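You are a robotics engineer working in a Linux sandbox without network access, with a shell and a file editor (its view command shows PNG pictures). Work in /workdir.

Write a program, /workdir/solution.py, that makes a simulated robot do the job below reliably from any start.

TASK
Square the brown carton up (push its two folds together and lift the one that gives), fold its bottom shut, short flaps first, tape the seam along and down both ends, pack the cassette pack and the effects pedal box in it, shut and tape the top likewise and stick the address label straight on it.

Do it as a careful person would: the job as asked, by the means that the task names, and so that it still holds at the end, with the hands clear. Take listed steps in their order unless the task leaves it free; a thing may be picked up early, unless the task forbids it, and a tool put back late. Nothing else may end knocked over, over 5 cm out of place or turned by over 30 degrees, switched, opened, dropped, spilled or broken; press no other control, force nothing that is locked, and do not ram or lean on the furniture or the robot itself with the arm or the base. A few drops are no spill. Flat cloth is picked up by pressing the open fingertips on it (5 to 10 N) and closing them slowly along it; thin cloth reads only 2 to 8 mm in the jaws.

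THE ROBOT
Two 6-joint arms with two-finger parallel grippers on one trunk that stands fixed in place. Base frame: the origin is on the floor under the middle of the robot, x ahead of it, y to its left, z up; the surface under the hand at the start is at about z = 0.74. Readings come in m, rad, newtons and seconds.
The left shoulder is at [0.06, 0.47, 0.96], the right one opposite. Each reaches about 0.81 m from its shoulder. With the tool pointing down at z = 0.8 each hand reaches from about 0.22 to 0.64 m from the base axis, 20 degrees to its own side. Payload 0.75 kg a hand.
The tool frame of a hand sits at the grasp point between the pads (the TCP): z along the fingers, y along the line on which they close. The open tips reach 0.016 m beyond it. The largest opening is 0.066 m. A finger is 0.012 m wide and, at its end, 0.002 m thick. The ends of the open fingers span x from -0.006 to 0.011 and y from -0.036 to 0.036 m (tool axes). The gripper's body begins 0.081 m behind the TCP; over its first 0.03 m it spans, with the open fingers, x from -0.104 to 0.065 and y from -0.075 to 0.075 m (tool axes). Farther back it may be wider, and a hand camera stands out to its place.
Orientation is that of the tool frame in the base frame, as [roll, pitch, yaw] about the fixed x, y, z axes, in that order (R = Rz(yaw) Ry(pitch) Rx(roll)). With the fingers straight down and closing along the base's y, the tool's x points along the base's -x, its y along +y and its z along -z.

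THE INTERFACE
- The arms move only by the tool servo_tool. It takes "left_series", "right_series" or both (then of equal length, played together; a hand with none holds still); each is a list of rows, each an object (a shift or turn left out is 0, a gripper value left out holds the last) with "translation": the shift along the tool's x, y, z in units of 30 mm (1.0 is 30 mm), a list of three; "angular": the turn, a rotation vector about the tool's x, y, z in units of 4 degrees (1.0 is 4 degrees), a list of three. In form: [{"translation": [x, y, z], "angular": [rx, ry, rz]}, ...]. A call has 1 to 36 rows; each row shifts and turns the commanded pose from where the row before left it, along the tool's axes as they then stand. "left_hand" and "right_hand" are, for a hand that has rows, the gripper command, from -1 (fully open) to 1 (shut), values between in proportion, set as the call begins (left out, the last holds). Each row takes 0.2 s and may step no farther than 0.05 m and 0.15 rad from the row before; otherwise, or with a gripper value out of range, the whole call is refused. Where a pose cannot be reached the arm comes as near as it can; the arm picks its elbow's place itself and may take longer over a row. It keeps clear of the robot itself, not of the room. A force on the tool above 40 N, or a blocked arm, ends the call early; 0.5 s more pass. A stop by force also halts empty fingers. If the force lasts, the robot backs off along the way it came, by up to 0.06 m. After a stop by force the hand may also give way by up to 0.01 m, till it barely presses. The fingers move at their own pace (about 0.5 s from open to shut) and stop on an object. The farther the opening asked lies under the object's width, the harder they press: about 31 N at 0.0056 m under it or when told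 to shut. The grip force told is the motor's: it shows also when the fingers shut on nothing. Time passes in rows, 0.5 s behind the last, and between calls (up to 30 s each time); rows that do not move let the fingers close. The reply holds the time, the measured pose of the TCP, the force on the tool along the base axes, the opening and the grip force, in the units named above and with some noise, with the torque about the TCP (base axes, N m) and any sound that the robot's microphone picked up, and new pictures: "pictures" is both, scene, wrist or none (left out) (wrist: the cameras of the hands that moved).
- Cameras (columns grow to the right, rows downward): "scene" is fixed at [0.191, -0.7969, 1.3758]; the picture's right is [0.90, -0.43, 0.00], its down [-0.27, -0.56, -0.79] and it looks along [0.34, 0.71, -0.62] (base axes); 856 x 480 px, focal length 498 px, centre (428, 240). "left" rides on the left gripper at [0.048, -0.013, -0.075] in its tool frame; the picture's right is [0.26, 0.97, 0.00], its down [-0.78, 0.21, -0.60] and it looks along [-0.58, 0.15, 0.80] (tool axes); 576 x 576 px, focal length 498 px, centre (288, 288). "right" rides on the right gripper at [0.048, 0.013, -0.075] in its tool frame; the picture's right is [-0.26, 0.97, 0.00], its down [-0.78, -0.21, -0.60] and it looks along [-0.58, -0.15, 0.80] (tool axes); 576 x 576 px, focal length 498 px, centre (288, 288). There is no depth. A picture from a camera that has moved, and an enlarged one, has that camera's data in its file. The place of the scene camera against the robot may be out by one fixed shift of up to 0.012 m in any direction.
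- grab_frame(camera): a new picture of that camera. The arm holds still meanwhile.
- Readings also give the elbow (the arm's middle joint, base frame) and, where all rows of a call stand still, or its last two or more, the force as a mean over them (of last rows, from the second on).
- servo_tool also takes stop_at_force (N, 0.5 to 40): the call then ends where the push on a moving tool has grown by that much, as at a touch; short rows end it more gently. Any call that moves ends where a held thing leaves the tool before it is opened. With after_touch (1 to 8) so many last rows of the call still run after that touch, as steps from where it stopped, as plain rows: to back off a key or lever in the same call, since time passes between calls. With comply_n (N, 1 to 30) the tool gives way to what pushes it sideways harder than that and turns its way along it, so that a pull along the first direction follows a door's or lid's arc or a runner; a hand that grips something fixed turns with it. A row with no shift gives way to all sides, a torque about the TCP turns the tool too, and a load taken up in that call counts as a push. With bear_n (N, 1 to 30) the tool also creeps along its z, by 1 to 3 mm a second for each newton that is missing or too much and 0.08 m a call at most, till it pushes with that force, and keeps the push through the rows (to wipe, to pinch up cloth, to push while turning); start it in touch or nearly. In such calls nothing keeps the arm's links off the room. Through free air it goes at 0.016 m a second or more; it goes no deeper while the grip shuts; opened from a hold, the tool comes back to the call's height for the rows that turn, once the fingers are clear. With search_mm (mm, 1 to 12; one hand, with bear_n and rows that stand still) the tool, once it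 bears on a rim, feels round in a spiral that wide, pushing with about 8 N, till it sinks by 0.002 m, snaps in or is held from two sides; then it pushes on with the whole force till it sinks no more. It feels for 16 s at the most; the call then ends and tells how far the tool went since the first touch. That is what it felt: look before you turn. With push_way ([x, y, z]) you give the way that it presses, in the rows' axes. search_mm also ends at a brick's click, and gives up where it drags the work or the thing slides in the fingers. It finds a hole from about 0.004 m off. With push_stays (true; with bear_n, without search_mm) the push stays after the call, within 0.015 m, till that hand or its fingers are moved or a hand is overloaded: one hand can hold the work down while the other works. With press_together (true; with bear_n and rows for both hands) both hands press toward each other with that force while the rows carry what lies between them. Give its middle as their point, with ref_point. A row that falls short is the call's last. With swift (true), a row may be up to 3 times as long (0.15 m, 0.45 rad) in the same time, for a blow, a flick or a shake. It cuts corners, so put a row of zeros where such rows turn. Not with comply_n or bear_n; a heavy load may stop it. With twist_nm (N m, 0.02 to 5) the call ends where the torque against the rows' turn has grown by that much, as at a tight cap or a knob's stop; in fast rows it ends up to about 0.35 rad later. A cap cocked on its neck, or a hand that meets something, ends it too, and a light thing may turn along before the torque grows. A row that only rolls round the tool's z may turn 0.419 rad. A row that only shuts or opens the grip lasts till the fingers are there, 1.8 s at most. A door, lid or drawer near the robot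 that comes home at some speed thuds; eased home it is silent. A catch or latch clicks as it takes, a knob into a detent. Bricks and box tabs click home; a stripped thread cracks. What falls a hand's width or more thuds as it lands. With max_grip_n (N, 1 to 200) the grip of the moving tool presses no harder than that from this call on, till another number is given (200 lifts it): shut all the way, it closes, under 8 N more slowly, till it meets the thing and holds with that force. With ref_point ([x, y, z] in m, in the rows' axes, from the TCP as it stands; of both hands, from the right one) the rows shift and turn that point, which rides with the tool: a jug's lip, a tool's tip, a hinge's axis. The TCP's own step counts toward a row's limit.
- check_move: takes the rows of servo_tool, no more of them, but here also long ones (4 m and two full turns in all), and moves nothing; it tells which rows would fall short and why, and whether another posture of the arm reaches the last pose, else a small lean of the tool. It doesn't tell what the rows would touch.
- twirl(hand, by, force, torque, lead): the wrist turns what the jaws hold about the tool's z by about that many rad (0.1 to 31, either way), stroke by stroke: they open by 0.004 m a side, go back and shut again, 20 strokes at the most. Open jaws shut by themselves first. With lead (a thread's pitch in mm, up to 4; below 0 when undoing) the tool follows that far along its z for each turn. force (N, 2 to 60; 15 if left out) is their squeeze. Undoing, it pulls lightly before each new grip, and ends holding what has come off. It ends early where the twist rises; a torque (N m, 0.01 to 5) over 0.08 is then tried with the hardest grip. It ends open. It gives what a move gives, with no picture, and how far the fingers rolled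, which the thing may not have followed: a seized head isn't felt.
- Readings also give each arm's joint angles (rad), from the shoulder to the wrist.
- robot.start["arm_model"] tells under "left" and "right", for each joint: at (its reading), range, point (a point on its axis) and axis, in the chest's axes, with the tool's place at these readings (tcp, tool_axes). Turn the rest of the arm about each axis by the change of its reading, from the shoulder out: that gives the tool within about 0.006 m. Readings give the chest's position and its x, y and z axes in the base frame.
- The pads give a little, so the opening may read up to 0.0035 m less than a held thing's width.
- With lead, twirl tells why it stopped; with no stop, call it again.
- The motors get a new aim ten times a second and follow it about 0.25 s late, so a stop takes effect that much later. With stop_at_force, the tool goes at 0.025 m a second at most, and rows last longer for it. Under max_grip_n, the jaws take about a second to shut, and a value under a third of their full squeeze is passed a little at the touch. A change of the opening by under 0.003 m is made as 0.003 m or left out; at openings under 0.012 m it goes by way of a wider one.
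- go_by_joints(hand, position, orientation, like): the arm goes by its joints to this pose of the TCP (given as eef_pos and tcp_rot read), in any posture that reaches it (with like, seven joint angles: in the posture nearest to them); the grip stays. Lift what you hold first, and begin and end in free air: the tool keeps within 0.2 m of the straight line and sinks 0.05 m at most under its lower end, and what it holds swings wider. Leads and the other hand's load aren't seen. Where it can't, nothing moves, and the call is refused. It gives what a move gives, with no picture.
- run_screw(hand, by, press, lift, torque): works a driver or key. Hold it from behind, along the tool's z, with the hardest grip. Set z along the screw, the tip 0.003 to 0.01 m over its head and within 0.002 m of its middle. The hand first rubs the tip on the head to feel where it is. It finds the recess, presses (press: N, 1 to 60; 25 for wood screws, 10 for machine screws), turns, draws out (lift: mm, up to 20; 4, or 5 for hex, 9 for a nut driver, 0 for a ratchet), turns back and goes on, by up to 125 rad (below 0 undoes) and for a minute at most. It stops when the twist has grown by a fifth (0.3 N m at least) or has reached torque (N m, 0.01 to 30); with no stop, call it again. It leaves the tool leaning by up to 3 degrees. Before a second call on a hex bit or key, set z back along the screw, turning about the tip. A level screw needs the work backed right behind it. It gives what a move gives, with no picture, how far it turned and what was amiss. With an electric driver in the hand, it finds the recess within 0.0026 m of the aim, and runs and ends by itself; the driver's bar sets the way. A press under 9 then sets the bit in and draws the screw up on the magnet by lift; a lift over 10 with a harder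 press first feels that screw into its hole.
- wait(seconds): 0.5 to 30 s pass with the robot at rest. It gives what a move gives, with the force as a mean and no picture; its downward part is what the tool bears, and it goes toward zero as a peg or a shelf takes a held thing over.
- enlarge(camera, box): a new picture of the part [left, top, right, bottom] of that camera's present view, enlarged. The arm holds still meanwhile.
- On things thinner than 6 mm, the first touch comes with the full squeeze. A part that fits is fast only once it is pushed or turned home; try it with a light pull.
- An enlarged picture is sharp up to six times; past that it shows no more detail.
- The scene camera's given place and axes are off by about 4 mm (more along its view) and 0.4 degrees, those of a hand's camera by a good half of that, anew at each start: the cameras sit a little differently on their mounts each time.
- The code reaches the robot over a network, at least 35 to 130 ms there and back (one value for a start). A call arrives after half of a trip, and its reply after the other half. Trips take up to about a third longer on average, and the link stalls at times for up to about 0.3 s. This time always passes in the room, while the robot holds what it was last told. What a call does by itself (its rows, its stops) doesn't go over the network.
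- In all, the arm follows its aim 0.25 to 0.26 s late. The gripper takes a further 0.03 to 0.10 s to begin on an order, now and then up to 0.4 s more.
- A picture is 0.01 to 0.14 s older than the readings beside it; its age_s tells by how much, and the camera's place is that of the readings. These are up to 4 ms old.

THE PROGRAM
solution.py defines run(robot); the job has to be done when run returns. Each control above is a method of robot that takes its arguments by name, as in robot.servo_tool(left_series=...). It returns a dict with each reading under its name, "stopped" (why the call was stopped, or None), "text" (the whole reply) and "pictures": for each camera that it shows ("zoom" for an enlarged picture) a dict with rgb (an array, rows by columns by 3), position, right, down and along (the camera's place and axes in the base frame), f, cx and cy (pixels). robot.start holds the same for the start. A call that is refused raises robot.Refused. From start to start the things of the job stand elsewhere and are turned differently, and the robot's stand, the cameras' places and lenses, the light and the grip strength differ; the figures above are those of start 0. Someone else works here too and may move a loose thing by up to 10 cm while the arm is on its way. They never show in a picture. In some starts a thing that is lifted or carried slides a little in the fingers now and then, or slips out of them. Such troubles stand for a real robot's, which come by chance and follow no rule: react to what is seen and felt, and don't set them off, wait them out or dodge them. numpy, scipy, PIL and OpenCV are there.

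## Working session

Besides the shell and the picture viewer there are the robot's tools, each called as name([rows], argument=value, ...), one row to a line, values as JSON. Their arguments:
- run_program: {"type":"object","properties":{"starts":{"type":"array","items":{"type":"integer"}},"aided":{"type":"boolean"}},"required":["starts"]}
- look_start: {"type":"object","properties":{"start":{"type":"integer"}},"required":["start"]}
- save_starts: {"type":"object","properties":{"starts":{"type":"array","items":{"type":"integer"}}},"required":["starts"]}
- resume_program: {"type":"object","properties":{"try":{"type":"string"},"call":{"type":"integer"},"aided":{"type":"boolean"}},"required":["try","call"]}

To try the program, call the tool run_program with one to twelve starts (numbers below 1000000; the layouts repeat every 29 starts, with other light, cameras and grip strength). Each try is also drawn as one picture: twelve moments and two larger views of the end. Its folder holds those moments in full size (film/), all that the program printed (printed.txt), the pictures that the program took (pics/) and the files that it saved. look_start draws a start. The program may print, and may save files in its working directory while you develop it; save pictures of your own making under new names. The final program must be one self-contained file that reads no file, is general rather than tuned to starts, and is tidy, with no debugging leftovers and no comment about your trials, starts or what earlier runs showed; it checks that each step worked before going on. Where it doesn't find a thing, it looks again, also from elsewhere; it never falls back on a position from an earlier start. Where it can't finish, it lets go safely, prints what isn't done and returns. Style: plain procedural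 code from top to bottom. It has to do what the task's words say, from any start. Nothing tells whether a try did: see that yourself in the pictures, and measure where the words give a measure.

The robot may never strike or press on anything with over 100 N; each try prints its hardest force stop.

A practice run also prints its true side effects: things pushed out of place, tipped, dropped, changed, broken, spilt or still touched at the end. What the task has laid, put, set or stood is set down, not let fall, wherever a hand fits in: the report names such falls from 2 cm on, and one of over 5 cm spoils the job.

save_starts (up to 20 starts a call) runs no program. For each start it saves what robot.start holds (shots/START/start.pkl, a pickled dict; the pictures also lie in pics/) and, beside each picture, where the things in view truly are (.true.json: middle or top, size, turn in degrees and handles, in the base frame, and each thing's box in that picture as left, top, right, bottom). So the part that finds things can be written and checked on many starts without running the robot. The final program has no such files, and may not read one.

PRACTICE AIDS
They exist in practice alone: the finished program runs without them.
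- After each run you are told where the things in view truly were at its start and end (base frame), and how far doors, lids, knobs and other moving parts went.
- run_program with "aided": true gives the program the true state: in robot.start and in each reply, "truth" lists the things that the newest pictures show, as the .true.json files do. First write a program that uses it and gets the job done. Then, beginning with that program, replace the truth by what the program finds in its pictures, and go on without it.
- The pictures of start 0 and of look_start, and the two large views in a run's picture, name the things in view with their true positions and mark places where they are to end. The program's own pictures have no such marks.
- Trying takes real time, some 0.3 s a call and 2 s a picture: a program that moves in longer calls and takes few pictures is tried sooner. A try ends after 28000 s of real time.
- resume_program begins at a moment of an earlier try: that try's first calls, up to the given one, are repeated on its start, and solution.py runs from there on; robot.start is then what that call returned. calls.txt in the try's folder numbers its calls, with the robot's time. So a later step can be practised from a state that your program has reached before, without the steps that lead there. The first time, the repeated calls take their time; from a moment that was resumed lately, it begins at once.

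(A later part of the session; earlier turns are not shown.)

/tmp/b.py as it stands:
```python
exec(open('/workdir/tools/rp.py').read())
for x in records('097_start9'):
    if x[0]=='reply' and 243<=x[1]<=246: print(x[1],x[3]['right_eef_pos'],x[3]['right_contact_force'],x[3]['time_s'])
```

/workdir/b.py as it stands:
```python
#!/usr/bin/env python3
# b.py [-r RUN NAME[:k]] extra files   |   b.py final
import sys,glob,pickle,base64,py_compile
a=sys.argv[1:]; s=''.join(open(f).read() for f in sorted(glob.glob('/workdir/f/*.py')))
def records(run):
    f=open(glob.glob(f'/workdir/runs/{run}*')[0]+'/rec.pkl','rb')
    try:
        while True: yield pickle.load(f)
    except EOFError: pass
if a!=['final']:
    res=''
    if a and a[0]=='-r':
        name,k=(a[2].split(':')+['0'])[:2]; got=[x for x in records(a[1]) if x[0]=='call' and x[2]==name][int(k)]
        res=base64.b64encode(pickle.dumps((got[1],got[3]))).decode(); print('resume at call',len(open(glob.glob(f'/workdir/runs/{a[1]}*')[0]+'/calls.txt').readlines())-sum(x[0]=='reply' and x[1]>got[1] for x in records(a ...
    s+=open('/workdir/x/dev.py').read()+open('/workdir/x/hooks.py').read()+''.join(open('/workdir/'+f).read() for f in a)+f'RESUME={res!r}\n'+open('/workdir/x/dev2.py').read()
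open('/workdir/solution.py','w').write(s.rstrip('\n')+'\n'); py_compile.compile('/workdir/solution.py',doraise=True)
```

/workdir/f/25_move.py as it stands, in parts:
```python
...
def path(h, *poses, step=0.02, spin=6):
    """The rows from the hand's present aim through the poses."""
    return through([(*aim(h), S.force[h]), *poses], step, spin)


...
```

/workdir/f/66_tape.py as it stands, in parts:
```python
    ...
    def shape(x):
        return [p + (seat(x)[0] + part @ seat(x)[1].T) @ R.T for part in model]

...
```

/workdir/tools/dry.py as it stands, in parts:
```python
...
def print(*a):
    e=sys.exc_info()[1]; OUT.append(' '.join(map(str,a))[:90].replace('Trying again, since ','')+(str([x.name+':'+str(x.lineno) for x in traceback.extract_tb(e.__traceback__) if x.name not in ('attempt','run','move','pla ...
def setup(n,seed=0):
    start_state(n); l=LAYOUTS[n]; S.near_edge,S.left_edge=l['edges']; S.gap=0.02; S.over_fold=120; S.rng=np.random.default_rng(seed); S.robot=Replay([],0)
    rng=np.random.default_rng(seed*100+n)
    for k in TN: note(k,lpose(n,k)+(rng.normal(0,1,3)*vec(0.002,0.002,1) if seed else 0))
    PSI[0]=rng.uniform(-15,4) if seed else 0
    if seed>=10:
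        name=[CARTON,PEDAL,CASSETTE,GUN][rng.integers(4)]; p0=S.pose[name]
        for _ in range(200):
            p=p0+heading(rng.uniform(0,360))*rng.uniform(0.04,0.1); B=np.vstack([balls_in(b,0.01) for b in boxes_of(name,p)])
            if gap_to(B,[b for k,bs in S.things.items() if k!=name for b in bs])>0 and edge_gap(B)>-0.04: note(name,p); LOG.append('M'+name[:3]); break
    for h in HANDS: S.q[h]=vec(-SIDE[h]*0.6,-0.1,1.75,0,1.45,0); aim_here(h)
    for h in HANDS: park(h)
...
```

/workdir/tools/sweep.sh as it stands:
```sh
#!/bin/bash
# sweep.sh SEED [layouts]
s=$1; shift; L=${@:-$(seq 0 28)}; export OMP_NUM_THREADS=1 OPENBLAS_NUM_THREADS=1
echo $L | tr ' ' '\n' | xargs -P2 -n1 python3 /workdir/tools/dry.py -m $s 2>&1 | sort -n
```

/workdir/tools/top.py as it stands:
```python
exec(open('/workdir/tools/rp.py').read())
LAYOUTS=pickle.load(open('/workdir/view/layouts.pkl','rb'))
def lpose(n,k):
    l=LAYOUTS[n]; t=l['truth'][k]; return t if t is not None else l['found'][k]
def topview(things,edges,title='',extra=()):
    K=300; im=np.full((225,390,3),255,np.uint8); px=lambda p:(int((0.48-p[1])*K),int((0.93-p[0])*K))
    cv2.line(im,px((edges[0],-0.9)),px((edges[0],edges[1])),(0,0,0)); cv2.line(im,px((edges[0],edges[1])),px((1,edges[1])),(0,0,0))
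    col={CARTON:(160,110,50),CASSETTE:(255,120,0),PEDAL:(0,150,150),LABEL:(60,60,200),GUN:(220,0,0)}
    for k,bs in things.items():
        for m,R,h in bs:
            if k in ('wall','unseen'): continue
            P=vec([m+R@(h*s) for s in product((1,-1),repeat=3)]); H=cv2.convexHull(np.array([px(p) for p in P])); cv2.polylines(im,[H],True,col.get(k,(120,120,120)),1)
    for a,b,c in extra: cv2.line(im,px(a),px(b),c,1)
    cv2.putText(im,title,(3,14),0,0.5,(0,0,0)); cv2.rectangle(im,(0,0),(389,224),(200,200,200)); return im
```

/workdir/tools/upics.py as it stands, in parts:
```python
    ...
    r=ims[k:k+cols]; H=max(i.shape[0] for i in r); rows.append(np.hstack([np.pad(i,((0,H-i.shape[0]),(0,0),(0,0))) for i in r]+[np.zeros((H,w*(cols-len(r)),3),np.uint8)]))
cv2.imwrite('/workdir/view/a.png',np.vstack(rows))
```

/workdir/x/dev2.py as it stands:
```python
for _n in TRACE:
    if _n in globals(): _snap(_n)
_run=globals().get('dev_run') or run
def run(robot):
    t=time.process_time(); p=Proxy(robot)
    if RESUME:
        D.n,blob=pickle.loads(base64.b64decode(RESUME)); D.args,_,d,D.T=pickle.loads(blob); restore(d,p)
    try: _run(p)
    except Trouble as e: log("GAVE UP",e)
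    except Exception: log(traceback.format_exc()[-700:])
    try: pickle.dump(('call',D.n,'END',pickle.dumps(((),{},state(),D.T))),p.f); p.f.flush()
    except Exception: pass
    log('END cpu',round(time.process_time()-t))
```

```bash
cd /workdir; sed -i 's/    start_state(n); l=LAYOUTS\[n\];/    start_state(n); S.fallen=set(); S.on_end=dict.fromkeys(GOODS,False); l=LAYOUTS[n];/' tools/dry.py; sed -i 's/| sort -n$/| sort -n | uniq/' tools/sweep.sh; (time tools/sweep.sh 0) 2>&1 | cut -c1-200 | head -60
```

```text
0 [  0.45  -0.15 130.  ] 30s casl effl casl | arm=-6@run_tape:l | 
1 [  0.45  -0.15 130.  ] 43s casl effl effl casl | arm=-6@run_tape:l slack=3@take_label:l | 
2 [  0.45  -0.15 130.  ] 28s effl effl casl | lab=3@set_down/haul:l arm=-6@run_tape:l | 
3 [  0.45  -0.15 130.  ] 27s effl effl casl | lea=-7@roll_gun:r arm=-6@run_tape:l | 
4 [  0.45  -0.15 130.  ] 27s casl effl casl | arm=-6@run_tape:l | 
5 [  0.45  -0.15 130.  ] 25s effl effl casl | arm=-6@run_tape:l slack=3@take_label:l | 
6 [  0.45  -0.15 130.  ] 30s effl effl casl | arm=-6@run_tape:l | 
7 [  0.45  -0.15 130.  ] 28s effl casl | arm=-6@run_tape:l | 
8 [  0.45  -0.15 130.  ] 30s effl effl casl | arm=-6@run_tape:l | 
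9 [  0.45  -0.15 130.  ] 31s casl effl casl | arm=-6@run_tape:l | 
10 [  0.45  -0.15 130.  ] 35s effl casr effl casr | arm=-6@run_tape:l | 
11 [  0.45  -0.15 130.  ] 27s effl effl casl | arm=-6@run_tape:l | 
12 [  0.45  -0.15 130.  ] 26s effl casl | arm=-6@run_tape:l | 
13 [  0.45  -0.15 130.  ] 30s casr effl | arm=-6@run_tape:l | 
14 [  0.45  -0.15 130.  ] 21s casl effl casl | arm=-6@run_tape:l | 
15 [  0.45  -0.15 130.  ] 17s effl casr | arm=-6@run_tape:l | 
16 [  0.445  -0.165 130.   ] 19s effl casl | arm=-6@run_tape:l | 
17 [  0.45  -0.15 130.  ] 43s effl casr effl | trunk=4@take_label:l arm=-6@run_tape:l | 
18 [  0.45  -0.15 130.  ] 24s casl effl casl | arm=-6@run_tape:l | 
19 [  0.45  -0.15 130.  ] 21s effl casl | arm=-6@run_tape:l | 
20 [  0.45  -0.15 130.  ] 31s casl effl casl | arm=-6@run_tape:l | 
21 [  0.45  -0.15 130.  ] 26s effl casl | arm=-6@run_tape:l | 
22 [  0.45  -0.15 130.  ] 19s effl casl | arm=-6@run_tape:l | 
23 [  0.45  -0.15 130.  ] 25s effl casl | arm=-6@run_tape:l | 
24 [  0.45  -0.15 130.  ] 33s effl casr effl | arm=-6@run_tape:l | 
25 [  0.45  -0.15 130.  ] 33s effl casr effl | arm=-6@run_tape:l | 
26 [  0.45  -0.15 130.  ] 24s casl effl casl | arm=-6@run_tape:l | 
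27 [  0.45  -0.15 130.  ] 22s effl casl effl casl | arm=-6@run_tape:l | 
28 [  0.45  -0.15 130.  ] 22s casr effl | arm=-6@run_tape:l | 

real	6m49.507s
user	13m3.066s
sys	0m3.456s
```

```bash
cd /workdir; for x in 119_start32:527 126_start52:531 127_start53:688; do r=${x%:*}; n=${x#*:}; echo == $r; awk -F'[][]' -v n=$n '$2>=n-6 && $2<=n+22' runs/$r/verbose.txt | grep -E "pick |see |TROUBLE" | cut -c1-150; done
```

```text
== 119_start32
[523]       see cassette [   0.397    0.071 -104.326] err [ 4.7 -1.4 -0.3] q0.37
[524]     pick 1896 r [0.401 0.091 0.85 ] lag [ 0.7 -0.8 -2.1] F [0. 0. 0.] [3. 2. 2.] w 66.1
[526]     pick 1899 r [0.402 0.093 0.829] lag [-0.9 -3.2 -9.2] F [0. 0. 0.] [ 2. -1. 14.] w 66.1
[527]     pick 1901 r [0.4   0.09  0.876] lag [1.3 0.1 0.2] F [0. 0. 0.] [-1. -2. -3.] w 66.1
[527]    TROUBLE a finger came down on the cassette pack ['pick:1902']
[535]       see cassette [   0.368    0.145 -104.553] err [ 5.2 -2.8 -0.6] q0.34
[535]     > pick left cassette pack 0.066 0.0525
[540]       see cassette [   0.368    0.147 -104.573] err [ 5.4 -1.3 -0.6] q0.39
[541]     pick 1896 l [0.368 0.146 0.838] lag [ 0.2  0.4 -1.2] F [0. 0. 0.] [ 1. -1.  2.] w 66.1
[543]     pick 1899 l [0.368 0.146 0.81 ] lag [-0.1  0.3 -1. ] F [0. 0. 0.] [ 2. -2.  2.] w 66.1
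[544]     pick 1899 l [0.368 0.147 0.797] lag [ 0.2 -0.3 -1.7] F [0. 0. 0.] [ 1. -2.  3.] w 66.1
== 126_start52
[529]     pick 1918 r [0.365 0.12  0.827] lag [-1.4  0.2 -6.8] F [0. 0. 0.] [1. 1. 5.] w 66.0
[530]     pick 1918 r [0.366 0.124 0.826] lag [ -3.   -3.6 -20.4] F [0. 0. 0.] [-0. -3. 12.] w 65.7
[531]     pick 1920 r [0.364 0.12  0.877] lag [-0.6  1.1 -1.3] F [0. 0. 0.] [ 1. -1. -3.] w 66.0
[531]    TROUBLE a finger came down on the cassette pack ['pick:1921']
[539]       see cassette [  0.309   0.142 239.184] err [ 1.2 -2.9  0.2] q0.33
[541]       see cassette [  0.309   0.142 239.305] err [ 1.2 -2.7  0.3] q0.33
[541]     > pick left cassette pack 0.066 0.0525
[546]       see cassette [  0.307   0.142 239.996] err [-1.3 -3.1  1. ] q0.32
[547]     pick 1915 l [0.307 0.143 0.838] lag [-0.8 -0.8 -1.1] F [0. 0. 0.] [ 0. -1.  3.] w 66.0
[549]     pick 1918 l [0.306 0.142 0.81 ] lag [ 0.3  0.1 -0.6] F [0. 0. 0.] [ 0. -1.  2.] w 66.0
[550]     pick 1918 l [0.306 0.142 0.796] lag [ 0.6 -0.5 -0.7] F [0. 0. 0.] [-0. -1.  2.] w 66.0
== 127_start53
[682]     pick 1916 r [ 0.566 -0.698  0.85 ] lag [-0.3 -0.2 -2. ] F [0. 0. 0.] [ 2. -2.  2.] w 65.8
[687]     pick 1919 r [ 0.568 -0.701  0.829] lag [-2.1  2.6 -9.4] F [0. 0. 0.] [-2.  1.  9.] w 66.0
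[688]     pick 1921 r [ 0.567 -0.701  0.875] lag [-0.7  2.6  1.3] F [0. 0. 0.] [-2.  0. -3.] w 65.8
[688]    TROUBLE a finger came down on the cassette pack ['pick:1922']
[700]       see cassette [   0.504   -0.693 -150.473] err [2.8 2.3 0.5] q0.26
[700]   > pick right cassette pack 0.066 0.0525
[705]       see cassette [   0.505   -0.692 -150.468] err [3.7 3.3 0.5] q0.49
[706]     pick 1916 r [ 0.523 -0.682  0.849] lag [-0.9 -0.1 -1.5] F [0. 0. 0.] [ 1. -2.  3.] w 65.8
[708]     pick 1919 r [ 0.522 -0.681  0.821] lag [ 0.3 -0.4 -1.3] F [0. 0. 0.] [ 1. -1.  1.] w 65.8
[709]     pick 1919 r [ 0.523 -0.682  0.807] lag [-0.5  0.  -1.2] F [0. 0. 0.] [ 2. -1.  2.] w 65.8
```

```bash
cd /workdir; cat f/64_fold.py f/66_tape.py; sed -n 1,164p f/40_cal.py
```

```text
# ---------------------------------------------------------------- folding the flaps

def pinch_wall(wall):
    def poses_at(pose):
        return [astride(wall, z, pose[wall]) for z in (0.11, 0.09, 0.05, -0.007)]

    _, over, *down = reach_for(RIGHT, CARTON, poses_at, 0.04)
    move(RIGHT, over)
    settle(RIGHT)
    move(RIGHT, *down, step=0.015)
    close_on(RIGHT, 'carton', 0.003, 0.0025)


def leave_wall():
    press(RIGHT, NO_FORCE)
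    grip(RIGHT, 0.033)
    p, R = aim(RIGHT)
    move(RIGHT, (p + UP * 0.057, R), (p + UP * 0.117, frame(lean(R[:, 0], 12), R[:, 0])), step=0.015)


def is_at(place, tolerance):
    x, y, yaw = S.pose[CARTON][:3] - place
    return norm(vec(x, y, 0.003 * wrap(yaw))) < tolerance


def slide_to(place):
    """Slides the open carton to a place, if it is not there."""
    if is_at(place, 0.012):
        return
    pinch_wall(NEAR)
    note_carton(vec(*place, *S.pose[CARTON][3:]))
    move(RIGHT, moved(aim(RIGHT), UP * 0.006), astride(NEAR, -0.001), astride(NEAR, -0.007), step=0.005, spin=2)
    leave_wall()
    look_at_carton(RIGHT)


def fold_end_a():
    """Creases the short flap at end A against its wall, so that it stays down. The right hand holds end B."""
    if S.pose[CARTON][END_A] > 70:
        return
    slide_to(S.site)
    pinch_wall(END_B)
    press(RIGHT, -UP * 10)
    approach(LEFT, *(creasing(*key) for key in CREASE), grip_to=WIDE)
    move(LEFT, creasing(*CREASE[1]))
    settle(LEFT)
    move(LEFT, *(creasing(*key) for key in between(CREASE[1:], 4)))
    for opening in (0.052, 0.04, 0.028, 0.016):
        grip(LEFT, opening)
        move(LEFT, creasing(0.93 * opening - 0.002, -0.032, 22, opening))
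    pause(12)
    out = [(0.016, -0.032, 22), (0.045, -0.03, 22), (0.04, 0.03, 25), (0, 0.06, 35), (-0.05, 0.09, 40)]
    move(LEFT, *(creasing(*key, 0.055) for key in between(out, 3)), grip_to=0.055)
    leave_wall()
    if look_at_carton(LEFT, expect={END_A: 95})[END_A] < 70:
        raise Trouble('a short flap does not stay down')


def take_flap(flap):
    """The left hand pinches a long flap."""
    def poses_at(pose):
        return [pinching(flap, -0.05, 0.075), pinching(flap, -0.012, 0.064), *swinging(flap, pose[flap], SWING)]

    _, before, on, *_ = reach_for(LEFT, CARTON, poses_at, 0.04)
    move(LEFT, before)
    settle(LEFT)
    move(LEFT, on, step=0.01)
    close_on(LEFT, 'flap', 0.003, 0.0025)


def swing(flap, start, end):
    move(LEFT, *((*pose, -UP * 6) for pose in swinging(flap, start, end)), spin=4)


def leave_flap(flap):
    pause(8)
    swing(flap, SWING, 48)
    press(LEFT, NO_FORCE)
    move(LEFT, aim(LEFT), aim(LEFT), grip_to=0.018)
    shift(LEFT, -aim(LEFT)[1][:, 2] * 0.075, step=0.012)
    if look_at_carton(LEFT, expect={flap: 45, END_B: 87})[flap] < 34:
        raise Trouble('a long flap springs back too far')


def fold_end_b():
    """The right hand holds the short flap at end B down while the left one folds the far flap over it."""
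    if min(S.pose[CARTON][[FAR, END_B]]) > 34:
        return
    slide_to(S.site + TO_TAPING)
    take_flap(FAR)
    swing(FAR, S.pose[CARTON][FAR], 0)
    approach(RIGHT, *(poking(*key) for key in POKE), grip_to=0)
    move(RIGHT, poking(*POKE[1]))
    settle(RIGHT)
    move(RIGHT, *(poking(*key) for key in between(POKE[1:], 4)))
    swing(FAR, 0, 45)
    move(RIGHT, *(poking(*key) for key in between(POKE[-1:] + UNPOKE, 3)))
    shift(RIGHT, -S.d * 0.04 - S.f * 0.05 + UP * 0.04)
    swing(FAR, 45, SWING)
    park(RIGHT)
    leave_flap(FAR)
    if S.pose[CARTON][END_B] < 34:
        raise Trouble('a short flap came up again')


def fold_near_flap():
    if not is_at(S.site + TO_TAPING, 0.025):
        slide_to(S.site + TO_TAPING)
        park(RIGHT)
    take_flap(NEAR)
    swing(NEAR, S.pose[CARTON][NEAR], SWING)
    leave_flap(NEAR)


def hold_shut():
    """The left hand presses both long flaps down."""
    reach_for(LEFT, CARTON, lambda pose: [holding(0.11, 0.1), holding(0.06, 0.065), holding(0.06, 0)], WIDE)
    move(LEFT, holding(0.06, 0.065))
    settle(LEFT)
    move(LEFT, holding(0.06, 0.015), step=0.008)
    move(LEFT, (*holding(0.06, 0), -UP * 15), step=0.004, grip_to=0.05)
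    S.way_out[LEFT] = [holding(0.06, 0), holding(0.06, 0.065), holding(0.11, 0.1)]
    pose = look_at_carton(expect=None if is_taped() else {NEAR: 88, FAR: 88})
    if lag(LEFT)[2] < -0.012 or min(pose[[NEAR, FAR]]) < 60:
        raise Trouble('the long flaps do not lie flat')
    note_carton(vec(*pose[:4], 90, 90, 90, 90))


def fold_flaps():
    attempt(fold_end_a)
    attempt(fold_end_b)
    attempt(fold_near_flap)


# ---------------------------------------------------------------- taping

def see_gun():
    """Measures how the gun sits in the right hand: it droops between the fingers, and may slide along its handle."""
    (p, R), (origin, axes), model = where(RIGHT), S.gun, gun_model()

    def seat(x):
        Q = rot(np.radians(x[3:]))
        return Q @ (origin + axes @ x[:3]), Q @ axes

    def shape(x):
        return [p + (seat(x)[0] + part @ seat(x)[1].T) @ R.T for part in model]

    views = [close_up(p + R @ (origin + axes @ ROLL), 0.16), picture(RIGHT)]
    fits = [best_fit(views, shape, [vec(slid, 0, 0, 0, droop, 0) for droop in (-16, -8, 0, 8, 16)],
                     (0.002, 0.001, 0.002, 1, 4, 1), GUN) for slid in (0, -0.007, 0.007, 0.014, 0.021)]
    x, _, quality = max(fits, key=lambda found: found[1] - 100 * abs(found[0][0]) - 0.1 * abs(found[0][4]))
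    if quality < GOOD_FIT:
        raise Trouble('the tape gun is not in the hand as it should be')
    S.gun = origin, axes = seat(x)
    balls = np.vstack([balls_in(box, 0.02) for box in gun_boxes(origin, axes)])
    take_up(RIGHT, balls, WEIGHT[GUN], origin + axes @ vec(0.04, -0.01, 0))
    S.contact[RIGHT] = origin + axes @ ROLLER


def roll_gun(*keys, off=NO_FORCE, step=0.005):
    move(RIGHT, *(moved(taping(*key), off) for key in keys), step=step, spin=4)


def take_gun():
    pose_at = best_gun_grip()
    pick(RIGHT, GUN, pose_at, 0.05, 0.024, [pose_at(S.pose[GUN], z) for z in (0.03, 0.12)])
    (p, R), (origin, axes) = where(RIGHT), axes_of(S.pose[GUN], GUN_HEIGHT)
    S.gun = R.T @ (origin - p), R.T @ axes
    move(RIGHT, pose_at(S.pose[GUN], 0.03), pose_at(S.pose[GUN], 0.12), step=0.012)
    see_gun()


def get_ready_to_tape():
    """The left hand holds the flaps shut, and the right one brings the gun's roller to end B."""
    if not is_at(S.site + TO_TAPING, 0.03) and not is_taped():
        fold_near_flap()
    make_room(work_zone())
    hold_shut()
    take_gun()
    approach(RIGHT, taping(-0.17, 0.09, 80), *tape_way())
    see_gun()
    roll_gun((-0.17, 0.025, 80), (-0.15, -0.02, 110), (-0.135, -0.05, 125), step=0.01)
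    settle(RIGHT)
    see_gun()


def run_tape():
    """Runs the tape up end B, along the seam and down end A, and cuts it."""
    at, r = END + ROLLER_RADIUS, ROLLER_RADIUS
    press(LEFT, -UP * 18)
    roll_gun((-at - 0.008, -0.055, 125))
    wall = feel(RIGHT, taping(-at, -0.055, 125), S.d * 5.5, 0.025)
    push = 5.5 + 3 * ramp(lag(RIGHT) @ S.d, 0, -0.002)          # harder if the gun still gives way in the fingers
    roll_gun((-at, -0.055, 125, push), (-at, -0.01, 125, push, 1), (-at, -0.01, 125),
             (-at - 0.003, 0.01, 115), (-END - 0.005, 0.022, 95), (-0.098, 0.02, 80), off=wall)
    top = feel(RIGHT, moved(taping(-0.098, r, 80), wall), -UP * 7, 0.025)
    S.taped.add(S.rim)
    roll_gun((-0.05, r, 74, 1, -7), (0.01, r, 70, 1, -7), off=wall + top)

    # The left hand makes way for the roller, and holds the carton still from beside the tape.
    del S.way_out[LEFT]
    move(LEFT, holding(0.06, 0), holding(0.06, 0.008), holding(0.075, 0.02), holding(0.12, 0.03), step=0.006)
    approach(LEFT, steadying(0.045, 0.035), steadying(0, 0.01), steadying(0, 0), grip_to=0)
    move(LEFT, steadying(0, 0.01), step=0.012)
    move(LEFT, steadying(0, 0), (*steadying(0, 0), -UP * 22), step=0.005)

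    roll_gun((0.06, r, 56, 1, -9), (0.098, r, 45, 1, -9), (0.098, r, 45), (0.105, 0.024, 42),
             (END + 0.024, 0.02, 38), (at + 0.012, -0.012, 32), off=wall + top)
    wall = top + feel(RIGHT, moved(taping(at, -0.012, 32), top), -S.d * 5.5, 0.025)
    roll_gun((at, -0.035, 28, -5.5, -1), (at, -0.055, 25, -5.5, -1), (at, -0.055, 28, -5), off=wall)

    # Tipping the gun about its roller brings the blade onto the tape.
    S.heard = ''
    roll_gun((at, -0.055, 35, -4), (at, -0.055, 55, -4), off=wall)
    roll_gun((at, -0.055, 55), (at + 0.015, -0.06, 55), (at + 0.028, -0.065, 55), off=wall)

    move(LEFT, steadying(0, 0), steadying(0.01, 0.025), steadying(0.08, 0.09), step=0.01)
    park(LEFT)
    roll_gun(*TAPE_EXIT, step=0.02)
    if 'snap' not in S.heard:
        raise Trouble('the tape was not cut')


def put_gun_back():
    see_gun()
    end, _ = gun_return()
    approach(RIGHT, moved(end, UP * 0.11), end)
    see_gun()
    set_down(RIGHT, *gun_return())


def is_well_taped():
    look_at_carton()
    seam, *ends = tape_shares()
    if seam < 0.3:
        S.taped.remove(S.rim)
    return min(seam, *ends) > 0.5


def tape_seam():
    if is_taped() and is_well_taped():
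        return
    attempt(get_ready_to_tape)
    run_tape()
    put_gun_back()
    park(RIGHT)
    if not is_well_taped():
        raise Trouble('the tape does not lie along the seam and down both ends')


# ---------------------------------------------------------------- calibration on the leaflet

LEAFLET_WIDTH, LEAFLET_HEIGHT, LEAFLET_SLOPE = 0.42, 0.3, 60


def leaflet_axes(pose):
    """The middle of the leaflet's foot and its axes: across, up the sheet and out of it."""
    back = heading(pose[2])
    across, up = np.cross(back, UP), back * cos(LEAFLET_SLOPE) + UP * sin(LEAFLET_SLOPE)
    return at_height(pose, TABLE), np.column_stack([across, up, np.cross(across, up)])


def find_leaflet(view):
    t = tints(view.rgb) - table_tint([view])
    white = (ramp(t[..., 1], -0.12, -0.22) * ramp(t[..., 2], -0.3, 0.1) - ramp(t[..., 1], -0.15, -0.05)).astype('f4')
    R, edge = leaflet_axes(vec(0, 0, 0))[1], LEAFLET_WIDTH / 2
    across, up = np.linspace(-edge + 0.02, edge - 0.02, 12), [0.02, 0.05, 0.08]
    marks = []
    for gap, sign in product((0.005, 0.02), (1, -1)):
        part = np.vstack([grid(across, [sign * gap], [0]), grid([sign * gap - edge, edge - sign * gap], up, [0])])
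        marks.append((white, part @ R.T + UP * TABLE, sign / 4))
    pose, score = scan(view, marks, (0.5, -0.5, -35), (1.0, 0.2, 35))
    if score < 0.35:
        raise Trouble('the leaflet was not found')
    return pose


def note_leaflet(pose):
    foot, R = leaflet_axes(pose)
    edge, level = LEAFLET_WIDTH / 2, turn(UP, pose[2])
    S.things['leaflet'] = [block(foot, R, (-edge, 0, -0.03), (edge, LEAFLET_HEIGHT + 0.01, 0.003)),
                           block(foot, level, (0.13, -edge, 0), (0.2, edge, 0.26))]


def leaflet_views(h, pose, count):
    """Pictures of the leaflet from postures that differ in every joint."""
    foot, R = leaflet_axes(pose)
    options = []
    for _ in range(1500):
        eye = S.rng.uniform((0.25, -0.45, 0.9), (0.58, 0.35, 1.2))
        target = foot + R @ S.rng.uniform((-0.08, 0.07, 0), (0.08, 0.18, 0))
        if 0.2 < norm(target - eye) < 0.55 and unit(eye - target) @ R[:, 2] > 0.55:
            options += [q for q in postures(h, *looking(h, eye, target, S.rng.uniform(0, 360)))
                        if slack(h, q) > 0.15 and abs(q[4]) > 0.15]
    options = vec(options)
    options = options[clearance(h, options) > S.gap]
    scaled = options / options.std(0) * vec(1.5, 1.5, 1.5, 1, 1, 0.7)
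    chosen = [0]
    while len(chosen) < count:
        chosen.append(norm(scaled[:, None] - scaled[chosen]).min(1).argmax())
    views, left = [], list(options[chosen])
    while left:
        q = left.pop(np.argmin([norm(q - S.q[h]) for q in left]))
        if route(h, q) is not None:
            travel(h, q)
            pause(0.6)
            views.append(raw_view(h))
    return views


def leaflet_features(view, pose):
    """Features of the leaflet as seen square on: places on the sheet, rays and descriptors."""
    foot, R = leaflet_axes(pose)
    across, up = np.meshgrid(np.arange(-0.25, 0.25, 0.0007), np.arange(-0.04, 0.34, 0.0007))
    sheet = foot + across[..., None] * R[:, 0] + up[..., None] * R[:, 1]
    pixels = project(view, sheet)
    grey = sample(cv2.cvtColor(view.rgb, cv2.COLOR_RGB2GRAY), pixels)
    grey = cv2.createCLAHE(2.0, (4, 4)).apply(grey)
    keys, descriptors = cv2.SIFT_create(1200).detectAndCompute(grey, inside(view, pixels, 8).astype(np.uint8))
    spots = vec([key.pt for key in keys]).reshape(-1, 2)
    rays = (sample(pixels.astype('f4'), spots) - view.middle) / view.f if keys else spots
    return spots * 0.0007, np.column_stack([rays, np.ones(len(rays))]), descriptors


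def matching_rays(a, b):
    if min(len(a[0]), len(b[0])) < 20:
        return None
    pairs = [(m.queryIdx, m.trainIdx) for m, n in cv2.BFMatcher().knnMatch(a[2], b[2], 2)
             if m.distance < 0.75 * n.distance and norm(a[0][m.queryIdx] - b[0][m.trainIdx]) < 0.15]
    if len(pairs) < 15:
        return None
    i, j = np.transpose(pairs)
    good = cv2.findHomography(a[0][i], b[0][j], cv2.RANSAC, 0.0012)[1][:, 0] > 0
    if good.sum() < max(14, 0.35 * len(pairs)):
        return None
    keep = S.rng.permutation(np.flatnonzero(good))[:40]
    return a[1][i[keep]], b[1][j[keep]]


def solve_calibration(views, pose):
    """Finds the joint offsets and camera errors with which all pictures of the leaflet agree."""
    features = [leaflet_features(view, pose) for view in views]
    links_found = [(i, j, matching_rays(features[i], features[j])) for i, j in combinations(range(len(views)), 2)]
    links_found = [link for link in links_found if link[2] is not None]
    for camera, need in ((LEFT, 8), (RIGHT, 8), (SCENE, 1)):
        if len({k for link in links_found for k in link[:2] if views[k].camera == camera}) < need:
            raise Trouble(f'the {camera} camera saw too little of the leaflet')
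    first, second = (np.concatenate([[link[k]] * len(link[2][0]) for link in links_found]) for k in (0, 1))
    rays_first, rays_second = (np.vstack([link[2][k] for link in links_found]) for k in (0, 1))
    foot, axes = leaflet_axes(pose)
    usual = np.r_[[0.04] * 12, ([0.003] * 3 + [0.004] * 3) * 2, [0.01] * 3, [0.007] * 3, 0.1, 0.1, 0.03]

    def unpack(x):
        x = x * usual
        return {LEFT: x[:6], RIGHT: x[6:12]}, {LEFT: x[12:18], RIGHT: x[18:24], SCENE: x[24:30]}, x[30:]

    def misses(x):
        offset, errors, (a, b, out) = unpack(x)
        p, R = (vec(part) for part in zip(*(true_pose(view, offset, errors) for view in views)))
        normal = axes @ vec(a, b, 1)
        rays = np.einsum('nij,nj->ni', R[first], rays_first)
        points = p[first] + rays * (((foot - p[first]) @ normal + out) / (rays @ normal))[:, None]
        d = np.einsum('nij,ni->nj', R[second], points - p[second])
        return (d[:, :2] / d[:, 2:] - rays_second[:, :2]).ravel() * 500

    x = np.zeros(len(usual))
    for scale in (30, 5, 1.5):
        weights = 0.15 / np.sqrt(1 + (misses(x) / scale) ** 2)
        x = least_squares(lambda y: np.r_[misses(y) * weights, y], x, max_nfev=8).x
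    if np.median(np.abs(misses(x))) > 1.5:
        raise Trouble('the pictures of the leaflet do not agree')
    return unpack(x)[:2]


def calibrate():
    for h in HANDS:
        park(h)
    S.scene = raw_view(SCENE)
    pose = find_leaflet(S.scene)
    note_leaflet(pose)
    foot, R = leaflet_axes(pose)
    views = [S.scene, raw_close_up(foot + R[:, 1] * 0.1, 0.17)]
    for last_round in (False, True):
        for h in HANDS:
            views += leaflet_views(h, pose, 12)
            park(h)
        try:
            S.offset, S.camera_error = solve_calibration(views, pose)
            break
        except Trouble:
            if last_round:
                raise
    S.table_tint = {camera: table_tint([view for view in views if view.camera == camera]) for camera in S.camera_error}
    take_readings(S.reply)
    for h in HANDS:
        travel(h, S.rest[h])
    note_leaflet(find_leaflet(corrected(S.scene)))


def park(h):
    """Takes the arm aside, where it hides the least of the table from the scene camera."""
    if h not in S.rest:
        table = grid(np.arange(0.28, 0.8, 0.04), np.arange(-0.64, 0.34, 0.04), [TABLE + 0.04])
        options = [vec(-SIDE[h] * out, back, 1.75, 0, 1.35 - back, 0) for out in (-0.2, 0, 0.3, 0.6, 0.9)
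                   for back in (-0.3, -0.1, 0.1)]

        def hides(q):
            centres, radii = arm_balls(h, q[None], WIDE)
            return behind_balls(S.scene.p, table, centres[0], radii + 0.015).sum() + 4 * abs(q[0]) + abs(q[1] + 0.1)
        S.rest[h] = min(options, key=hides)
    if norm(S.q[h] - S.rest[h]) > 0.05:
        travel(h, S.rest[h])
```

```bash
cd /workdir; ./b.py final; mkdir -p bak/12; cp f/* bak/12/; cp solution.py bak/12/solution_final.py; awk 'length>120{print FILENAME": "FNR}' solution.py; wc -l solution.py; python3 -m pyflakes solution.py 2>&1 | head; python3 - <<'EOF'
import ast,re
s=open('/workdir/solution.py').read(); t=ast.parse(s)
names=[n.name for n in t.body if isinstance(n,ast.FunctionDef)]+[x.id for n in t.body if isinstance(n,ast.Assign) for tg in n.targets for x in ast.walk(tg) if isinstance(x,ast.Name)]
print([n for n in names if len(re.findall(r'\b'+n+r'\b',s))<2])
EOF
grep -nE "truth|open\(|pickle|imwrite|start [0-9]" solution.py
```

```text
2697 solution.py
python3.13: No module named pyflakes
['run']
```

run_program(starts=[106,107,108,109])

```text
start 106: the program ran to its end; ended at 1392 s after 844 calls; force stops 0; side effects: none; picture: runs/132_start106/film.png
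truly, at the start (base frame, m): cassette pack middle [0.486, 0.146, 0.775], turned 89.0 degrees; brown carton inside top [0.517, -0.113, 0.818], turned -141.0 degrees; effects pedal box middle [0.383, 0.105, 0.764], turned 34.0 degrees; address label middle [0.633, 0.146, 0.815], turned -117.0 degrees; brown carton back bottom flap middle [0.373, -0.172, 0.751], turned to 0.0 degrees (shut 90.0, open 0.0); brown carton back wall middle [0.428, -0.241, 0.751], turned to 178.0 degrees (shut 90.0, open 0.0); brown carton front bottom flap middle [0.49, -0.078, 0.742], turned to 0.0 degrees (shut 90.0, open 0.0); brown carton left bottom flap middle [0.516, -0.063, 0.748], turned to 0.0 degrees (shut 90.0, open 0.0); brown carton back top flap middle [0.483, -0.311, 0.751], turned to 0.0 degrees (shut 90.0, open 0.0); brown carton left wall middle [0.569, -0.129, 0.748], turned to 2.0 degrees (shut 90.0, open 0.0); label feeder middle [0.657, 0.135, 0.777], turned -117.0 degrees; brown carton front top flap middle [0.601, -0.217, 0.742], turned to 0.0 degrees (shut 90.0, open 0.0); brown carton left top flap middle [0.622, -0.196, 0.748], turned to 0.0 degrees (shut 90.0, open 0.0)
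truly, at the end (base frame, m): brown carton middle [0.383, -0.23, 0.792], turned 132.0 degrees; address label middle [0.419, -0.201, 0.845], turned -138.0 degrees; red tape gun middle [0.589, -0.52, 0.769], turned -18.0 degrees; brown carton front top flap middle [0.411, -0.205, 0.843], turned to 90.3 degrees (shut 90.0, open 0.0); brown carton left top flap middle [0.485, -0.23, 0.839], turned to 89.9 degrees (shut 90.0, open 0.0)
truly, parts that move: brown carton back bottom flap turns from 90 (shut) to 0 (open) degrees: 0 at the start, -0.1 to 90.4 on the way, 90 at the end; brown carton back wall turns from 90 (shut) to 0 (open) degrees: 178 at the start, 46.8 to 178 on the way, 90.6 at the end; brown carton front bottom flap turns from 90 (shut) to 0 (open) degrees: 0 at the start, -0.7 to 90.3 on the way, 90 at the end; brown carton left bottom flap turns from 90 (shut) to 0 (open) degrees: 0 at the start, 0 to 108.6 on the way, 89.7 at the end; brown carton back top flap turns from 90 (shut) to 0 (open) degrees: 0 at the start, -1.9 to 90.4 on the way, 90.2 at the end; brown carton left wall turns from 90 (shut) to 0 (open) degrees: 2 at the start, 2 to 133.2 on the way, 89.4 at the end; brown carton front top flap turns from 90 (shut) to 0 (open) degrees: 0 at the start, -0.5 to 90.3 on the way, 90.3 at the end; brown carton left top flap turns from 90 (shut) to 0 (open) degrees: 0 at the start, -0.6 to 107.4 on the way, 89.9 at the end
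Trying again, since a pose cannot be reached.
The carton is packed, taped and labelled.

start 107: the program ran to its end; ended at 1445 s after 852 calls; force stops 0; side effects: none; picture: runs/132_start107/film.png
truly, at the start (base frame, m): brown carton middle [0.41, -0.121, 0.742], turned -75.0 degrees; cassette pack middle [0.416, 0.067, 0.775], turned -4.0 degrees; brown carton inside top [0.367, -0.133, 0.818], turned -75.0 degrees; effects pedal box middle [0.382, 0.193, 0.764], turned 47.0 degrees; address label middle [0.561, 0.03, 0.815], turned -85.0 degrees; brown carton back bottom flap middle [0.363, -0.289, 0.751], turned to 0.0 degrees (shut 90.0, open 0.0); brown carton back wall middle [0.449, -0.266, 0.751], turned to 178.0 degrees (shut 90.0, open 0.0); brown carton front bottom flap middle [0.324, -0.144, 0.742], turned to 0.0 degrees (shut 90.0, open 0.0); brown carton left bottom flap middle [0.32, -0.114, 0.748], turned to 0.0 degrees (shut 90.0, open 0.0); brown carton left wall middle [0.402, -0.092, 0.748], turned to 2.0 degrees (shut 90.0, open 0.0); brown carton back top flap middle [0.535, -0.243, 0.751], turned to 0.0 degrees (shut 90.0, open 0.0); brown carton front top flap middle [0.496, -0.098, 0.742], turned to 0.0 degrees (shut 90.0, open 0.0); brown carton left top flap middle [0.484, -0.07, 0.748], turned to 0.0 degrees (shut 90.0, open 0.0); label feeder middle [0.586, 0.032, 0.777], turned -85.0 degrees; carton leaflet middle [0.736, -0.296, 0.873], turned -82.0 degrees; red tape gun middle [0.43, -0.551, 0.769], turned 8.0 degrees
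truly, at the end (base frame, m): brown carton middle [0.391, -0.226, 0.792], turned 132.0 degrees; address label middle [0.426, -0.194, 0.845], turned -137.0 degrees; red tape gun middle [0.43, -0.553, 0.769], turned 7.0 degrees
truly, parts that move: brown carton back bottom flap turns from 90 (shut) to 0 (open) degrees: 0 at the start, -0.3 to 90.3 on the way, 90 at the end; brown carton back wall turns from 90 (shut) to 0 (open) degrees: 178 at the start, 45 to 178 on the way, 90.7 at the end; brown carton front bottom flap turns from 90 (shut) to 0 (open) degrees: 0 at the start, -0.5 to 90.4 on the way, 90 at the end; brown carton left bottom flap turns from 90 (shut) to 0 (open) degrees: 0 at the start, 0 to 110.9 on the way, 89.7 at the end; brown carton left wall turns from 90 (shut) to 0 (open) degrees: 2 at the start, 2 to 135 on the way, 89.3 at the end; brown carton back top flap turns from 90 (shut) to 0 (open) degrees: 0 at the start, -0.2 to 90.4 on the way, 90.2 at the end; brown carton front top flap turns from 90 (shut) to 0 (open) degrees: 0 at the start, -0.2 to 90.3 on the way, 90.3 at the end; brown carton left top flap turns from 90 (shut) to 0 (open) degrees: 0 at the start, 0 to 109.1 on the way, 89.9 at the end
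The carton is packed, taped and labelled.

start 108: the program ran to its end; ended at 1407 s after 837 calls; force stops 0; side effects: none; picture: runs/132_start108/film.png
truly, at the start (base frame, m): brown carton middle [0.475, -0.126, 0.742], turned -76.0 degrees; cassette pack middle [0.307, 0.244, 0.775], turned 98.0 degrees; brown carton inside top [0.432, -0.137, 0.818], turned -76.0 degrees; effects pedal box middle [0.383, 0.105, 0.764], turned -123.0 degrees; address label middle [0.567, 0.071, 0.815], turned -70.0 degrees; brown carton left bottom flap middle [0.386, -0.118, 0.748], turned to 0.0 degrees (shut 90.0, open 0.0); brown carton front bottom flap middle [0.389, -0.148, 0.742], turned to 0.0 degrees (shut 90.0, open 0.0); brown carton left wall middle [0.468, -0.097, 0.748], turned to 2.0 degrees (shut 90.0, open 0.0); brown carton back bottom flap middle [0.427, -0.294, 0.751], turned to 0.0 degrees (shut 90.0, open 0.0); label feeder middle [0.591, 0.081, 0.777], turned -70.0 degrees; brown carton left top flap middle [0.55, -0.076, 0.748], turned to 0.0 degrees (shut 90.0, open 0.0); brown carton back wall middle [0.513, -0.271, 0.751], turned to 178.0 degrees (shut 90.0, open 0.0); brown carton front top flap middle [0.561, -0.104, 0.742], turned to 0.0 degrees (shut 90.0, open 0.0); brown carton back top flap middle [0.599, -0.249, 0.751], turned to 0.0 degrees (shut 90.0, open 0.0)
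truly, at the end (base frame, m): brown carton middle [0.381, -0.228, 0.792], turned 131.0 degrees; address label middle [0.413, -0.198, 0.845], turned -138.0 degrees; red tape gun middle [0.547, -0.555, 0.769], turned -3.0 degrees; brown carton left top flap middle [0.483, -0.229, 0.839], turned to 90.0 degrees (shut 90.0, open 0.0); brown carton front top flap middle [0.41, -0.203, 0.843], turned to 90.3 degrees (shut 90.0, open 0.0); brown carton left wall middle [0.509, -0.257, 0.792], turned to 89.2 degrees (shut 90.0, open 0.0)
truly, parts that move: brown carton left bottom flap turns from 90 (shut) to 0 (open) degrees: 0 at the start, 0 to 109.3 on the way, 89.7 at the end; brown carton front bottom flap turns from 90 (shut) to 0 (open) degrees: 0 at the start, 0 to 90.3 on the way, 90 at the end; brown carton left wall turns from 90 (shut) to 0 (open) degrees: 2 at the start, 2 to 133.8 on the way, 89.2 at the end; brown carton back bottom flap turns from 90 (shut) to 0 (open) degrees: 0 at the start, -0.4 to 90.3 on the way, 90 at the end; brown carton left top flap turns from 90 (shut) to 0 (open) degrees: 0 at the start, 0 to 108.3 on the way, 90 at the end; brown carton back wall turns from 90 (shut) to 0 (open) degrees: 178 at the start, 46.2 to 178 on the way, 90.8 at the end; brown carton front top flap turns from 90 (shut) to 0 (open) degrees: 0 at the start, -0.4 to 90.3 on the way, 90.3 at the end; brown carton back top flap turns from 90 (shut) to 0 (open) degrees: 0 at the start, -0.4 to 90.3 on the way, 90.2 at the end
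Trying again, since the cassette pack is not where it was.
The carton is packed, taped and labelled.

start 109: the program ran to its end; ended at 1378 s after 838 calls; force stops 0; side effects: none; picture: runs/132_start109/film.png
truly, at the start (base frame, m): brown carton middle [0.477, -0.153, 0.742], turned -80.0 degrees; cassette pack middle [0.455, 0.227, 0.775], turned -105.0 degrees; brown carton inside top [0.433, -0.161, 0.818], turned -80.0 degrees; effects pedal box middle [0.401, 0.07, 0.764], turned -64.0 degrees; address label middle [0.518, 0.068, 0.815], turned -76.0 degrees; label feeder middle [0.544, 0.074, 0.777], turned -76.0 degrees; brown carton left bottom flap middle [0.388, -0.138, 0.748], turned to 0.0 degrees (shut 90.0, open 0.0); brown carton front bottom flap middle [0.39, -0.169, 0.742], turned to 0.0 degrees (shut 90.0, open 0.0); brown carton back bottom flap middle [0.417, -0.316, 0.751], turned to 0.0 degrees (shut 90.0, open 0.0); brown carton left wall middle [0.472, -0.123, 0.748], turned to 2.0 degrees (shut 90.0, open 0.0); brown carton back wall middle [0.504, -0.3, 0.751], turned to 178.0 degrees (shut 90.0, open 0.0); brown carton left top flap middle [0.555, -0.108, 0.748], turned to 0.0 degrees (shut 90.0, open 0.0); brown carton front top flap middle [0.564, -0.137, 0.742], turned to 0.0 degrees (shut 90.0, open 0.0); brown carton back top flap middle [0.591, -0.284, 0.751], turned to 0.0 degrees (shut 90.0, open 0.0)
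truly, at the end (base frame, m): brown carton middle [0.386, -0.225, 0.792], turned 131.0 degrees; address label middle [0.419, -0.191, 0.845], turned -138.0 degrees; red tape gun middle [0.507, -0.538, 0.769], turned -2.0 degrees; brown carton left top flap middle [0.489, -0.226, 0.839], turned to 90.0 degrees (shut 90.0, open 0.0); brown carton front top flap middle [0.415, -0.2, 0.843], turned to 90.3 degrees (shut 90.0, open 0.0); brown carton left wall middle [0.514, -0.254, 0.792], turned to 89.3 degrees (shut 90.0, open 0.0)
truly, parts that move: brown carton left bottom flap turns from 90 (shut) to 0 (open) degrees: 0 at the start, -0.5 to 107.7 on the way, 89.7 at the end; brown carton front bottom flap turns from 90 (shut) to 0 (open) degrees: 0 at the start, -0.2 to 90.4 on the way, 90 at the end; brown carton back bottom flap turns from 90 (shut) to 0 (open) degrees: 0 at the start, 0 to 90.3 on the way, 90 at the end; brown carton left wall turns from 90 (shut) to 0 (open) degrees: 2 at the start, 2 to 133.5 on the way, 89.3 at the end; brown carton back wall turns from 90 (shut) to 0 (open) degrees: 178 at the start, 46.5 to 178 on the way, 90.7 at the end; brown carton left top flap turns from 90 (shut) to 0 (open) degrees: 0 at the start, 0 to 106.4 on the way, 90 at the end; brown carton front top flap turns from 90 (shut) to 0 (open) degrees: 0 at the start, -1.7 to 90.3 on the way, 90.3 at the end; brown carton back top flap turns from 90 (shut) to 0 (open) degrees: 0 at the start, 0 to 90.3 on the way, 90.2 at the end
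The carton is packed, taped and labelled.
```

```bash
cd /workdir; cmp solution.py bak/12/solution_final.py && echo same; ls runs/132_start106/film; for s in 106 107 108 109; do echo $s $(ls runs/132_start$s/pics/*.png | wc -l); done; grep -n -i "reach" runs/132_start106/calls.txt | cut -c1-260 | head; sed -n 1,3p runs/132_start106/calls.txt | cut -c1-260
```

```text
same
00_0s.png
01_41s.png
02_75s.png
03_124s.png
04_210s.png
05_330s.png
06_471s.png
07_659s.png
08_819s.png
09_1013s.png
10_1188s.png
11_1392s.png
106 171
107 169
108 174
109 167
1 1.3 s go_by_joints
2 2.7 s go_by_joints
3 4.2 s go_by_joints
```

View /workdir/runs/132_start106/film.png

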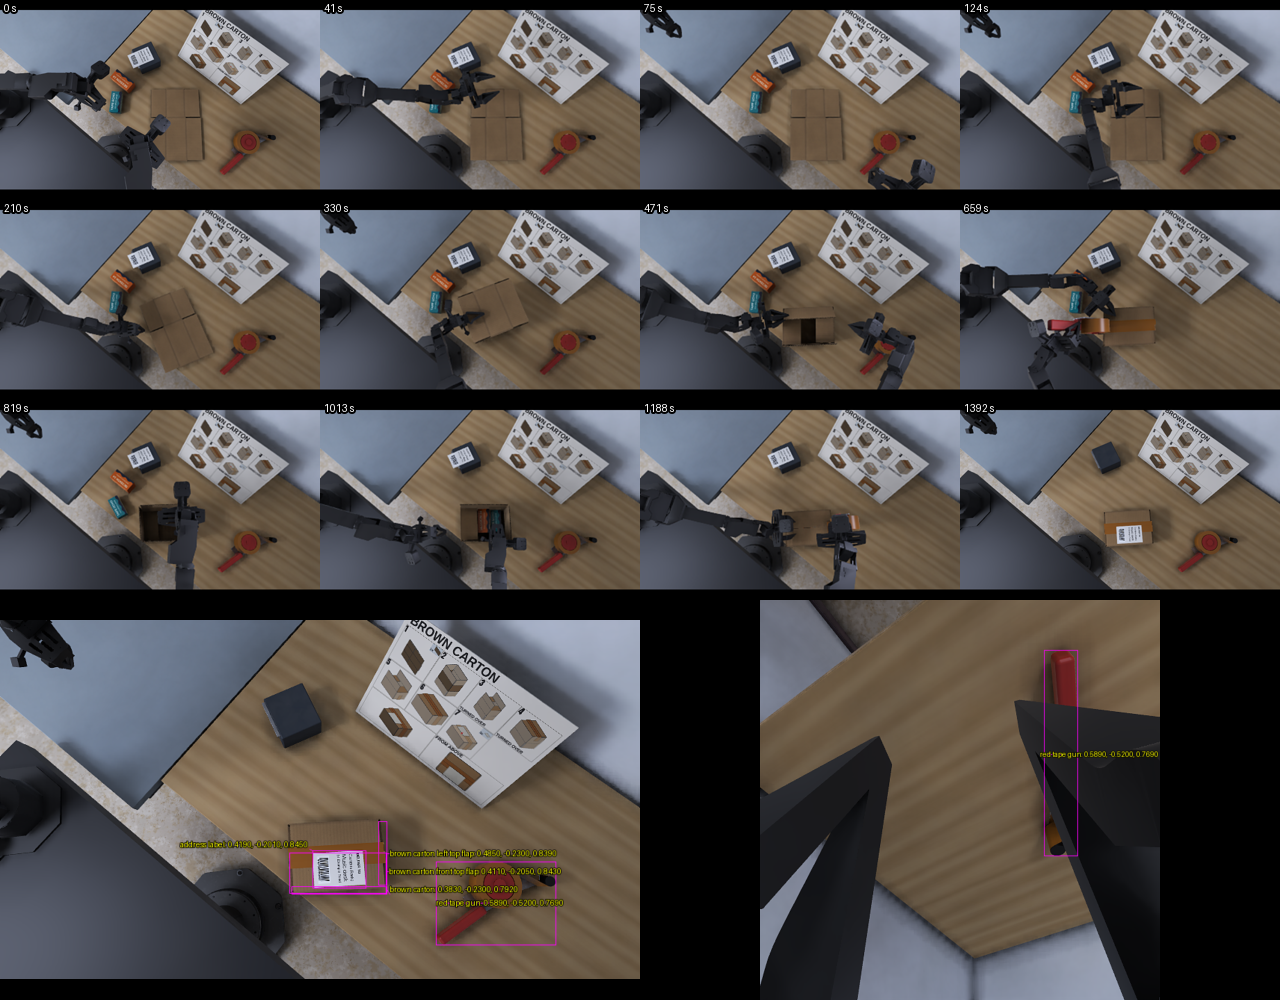

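```bash
cd /workdir; for s in 106 107 108 109; do stat -c '%y' runs/132_start$s/pics/000_scene.png runs/132_start$s/film.png 2>/dev/null | cut -c12-19 | tr '\n' ' '; echo; done; ls runs/132_start107/pics/*.png | xargs -n1 basename | sed 's/.png//' | sort -n | tail -130 | tr '\n' ' '
```

```text
00:00:00 00:00:00 
00:00:00 00:00:00 
00:00:00 00:00:00 
00:00:00 00:00:00 
196_zoom 203_left 205_zoom 220_right 221_zoom 233_zoom 241_right 255_right 268_right 283_right 288_right 289_zoom 302_right 303_zoom 307_right 308_zoom 339_left 340_zoom 343_right 344_zoom 354_right 355_zoom 359_left 360_zoom 388_left 389_zoom 392_left 393_zoom 405_left 406_zoom 411_left 412_zoom 419_zoom 424_right 425_zoom 430_right 431_zoom 434_zoom 435_right 440_zoom 441_right 444_zoom 445_right 480_zoom 481_right 486_zoom 487_right 498_right 499_zoom 502_zoom 503_zoom 508_left 512_right 513_zoom 521_zoom 539_zoom 540_zoom 544_left 545_zoom 550_left 551_zoom 564_left 565_zoom 573_right 574_zoom 579_right 580_zoom 583_zoom 595_zoom 596_zoom 598_zoom 602_left 603_zoom 608_left 609_zoom 621_left 622_zoom 630_right 631_zoom 639_right 640_zoom 644_zoom 659_zoom 660_zoom 664_right 665_zoom 694_left 695_zoom 698_right 699_zoom 709_right 710_zoom 714_left 715_zoom 741_left 742_zoom 745_left 746_zoom 758_left 759_zoom 764_left 765_zoom 770_zoom 775_right 776_zoom 783_right 784_zoom 787_zoom 788_right 792_zoom 793_right 799_zoom 800_right 833_zoom 834_right 838_zoom 840_right 851_right 852_zoom 855_zoom 856_zoom 860_left 864_right 865_zoom 870_left 871_zoom 878_zoom 879_zoom 913_zoom 914_zoom 
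```

```bash
cd /workdir; cat > tools/chk.py <<'EOF'
# chk.py RUN... : the checking pictures of unaided tries (bottom tape x3, packed, top tape x3, label)
import sys,glob,os,cv2,numpy as np,re
rows=[]
for run in sys.argv[1:]:
    fs=sorted(glob.glob(f'/workdir/runs/{run}/pics/*.png'),key=lambda f:int(os.path.basename(f).split('_')[0]))
    k=''.join(os.path.basename(f).split('_')[1][0] for f in fs)
    tapes=[m for m in re.finditer('zrzrrz(zz[zlr]{2,5}?)(?=z)',k)]
    pick=[]
    for m in tapes[:2]: pick.append([fs[m.start(1)+i] for i in (1,2,3)])
    while len(pick)<2: pick.append([fs[0]]*3)
    a,b=(tapes[0].end(),tapes[1].start()) if len(tapes)>1 else (0,len(k))
    j=k.rfind('zzrzlz',a,b)
    ims=[]
    for f in pick[0]+[fs[j+1]]+pick[1]+[fs[-1]]:
        i=cv2.imread(f); H,W=i.shape[:2]; i=cv2.resize(i[:,(W-H)//2:(W+H)//2],(240,240),interpolation=cv2.INTER_AREA)
        cv2.putText(i,run[-3:]+' '+os.path.basename(f)[:-4],(4,16),0,0.5,(0,255,255),1); ims.append(i)
    rows.append(np.hstack(ims))
cv2.imwrite('/workdir/view/a.png',np.vstack(rows))
EOF
python3 tools/chk.py 132_start106 132_start107 132_start108 132_start109
```

```text
(no output)
```

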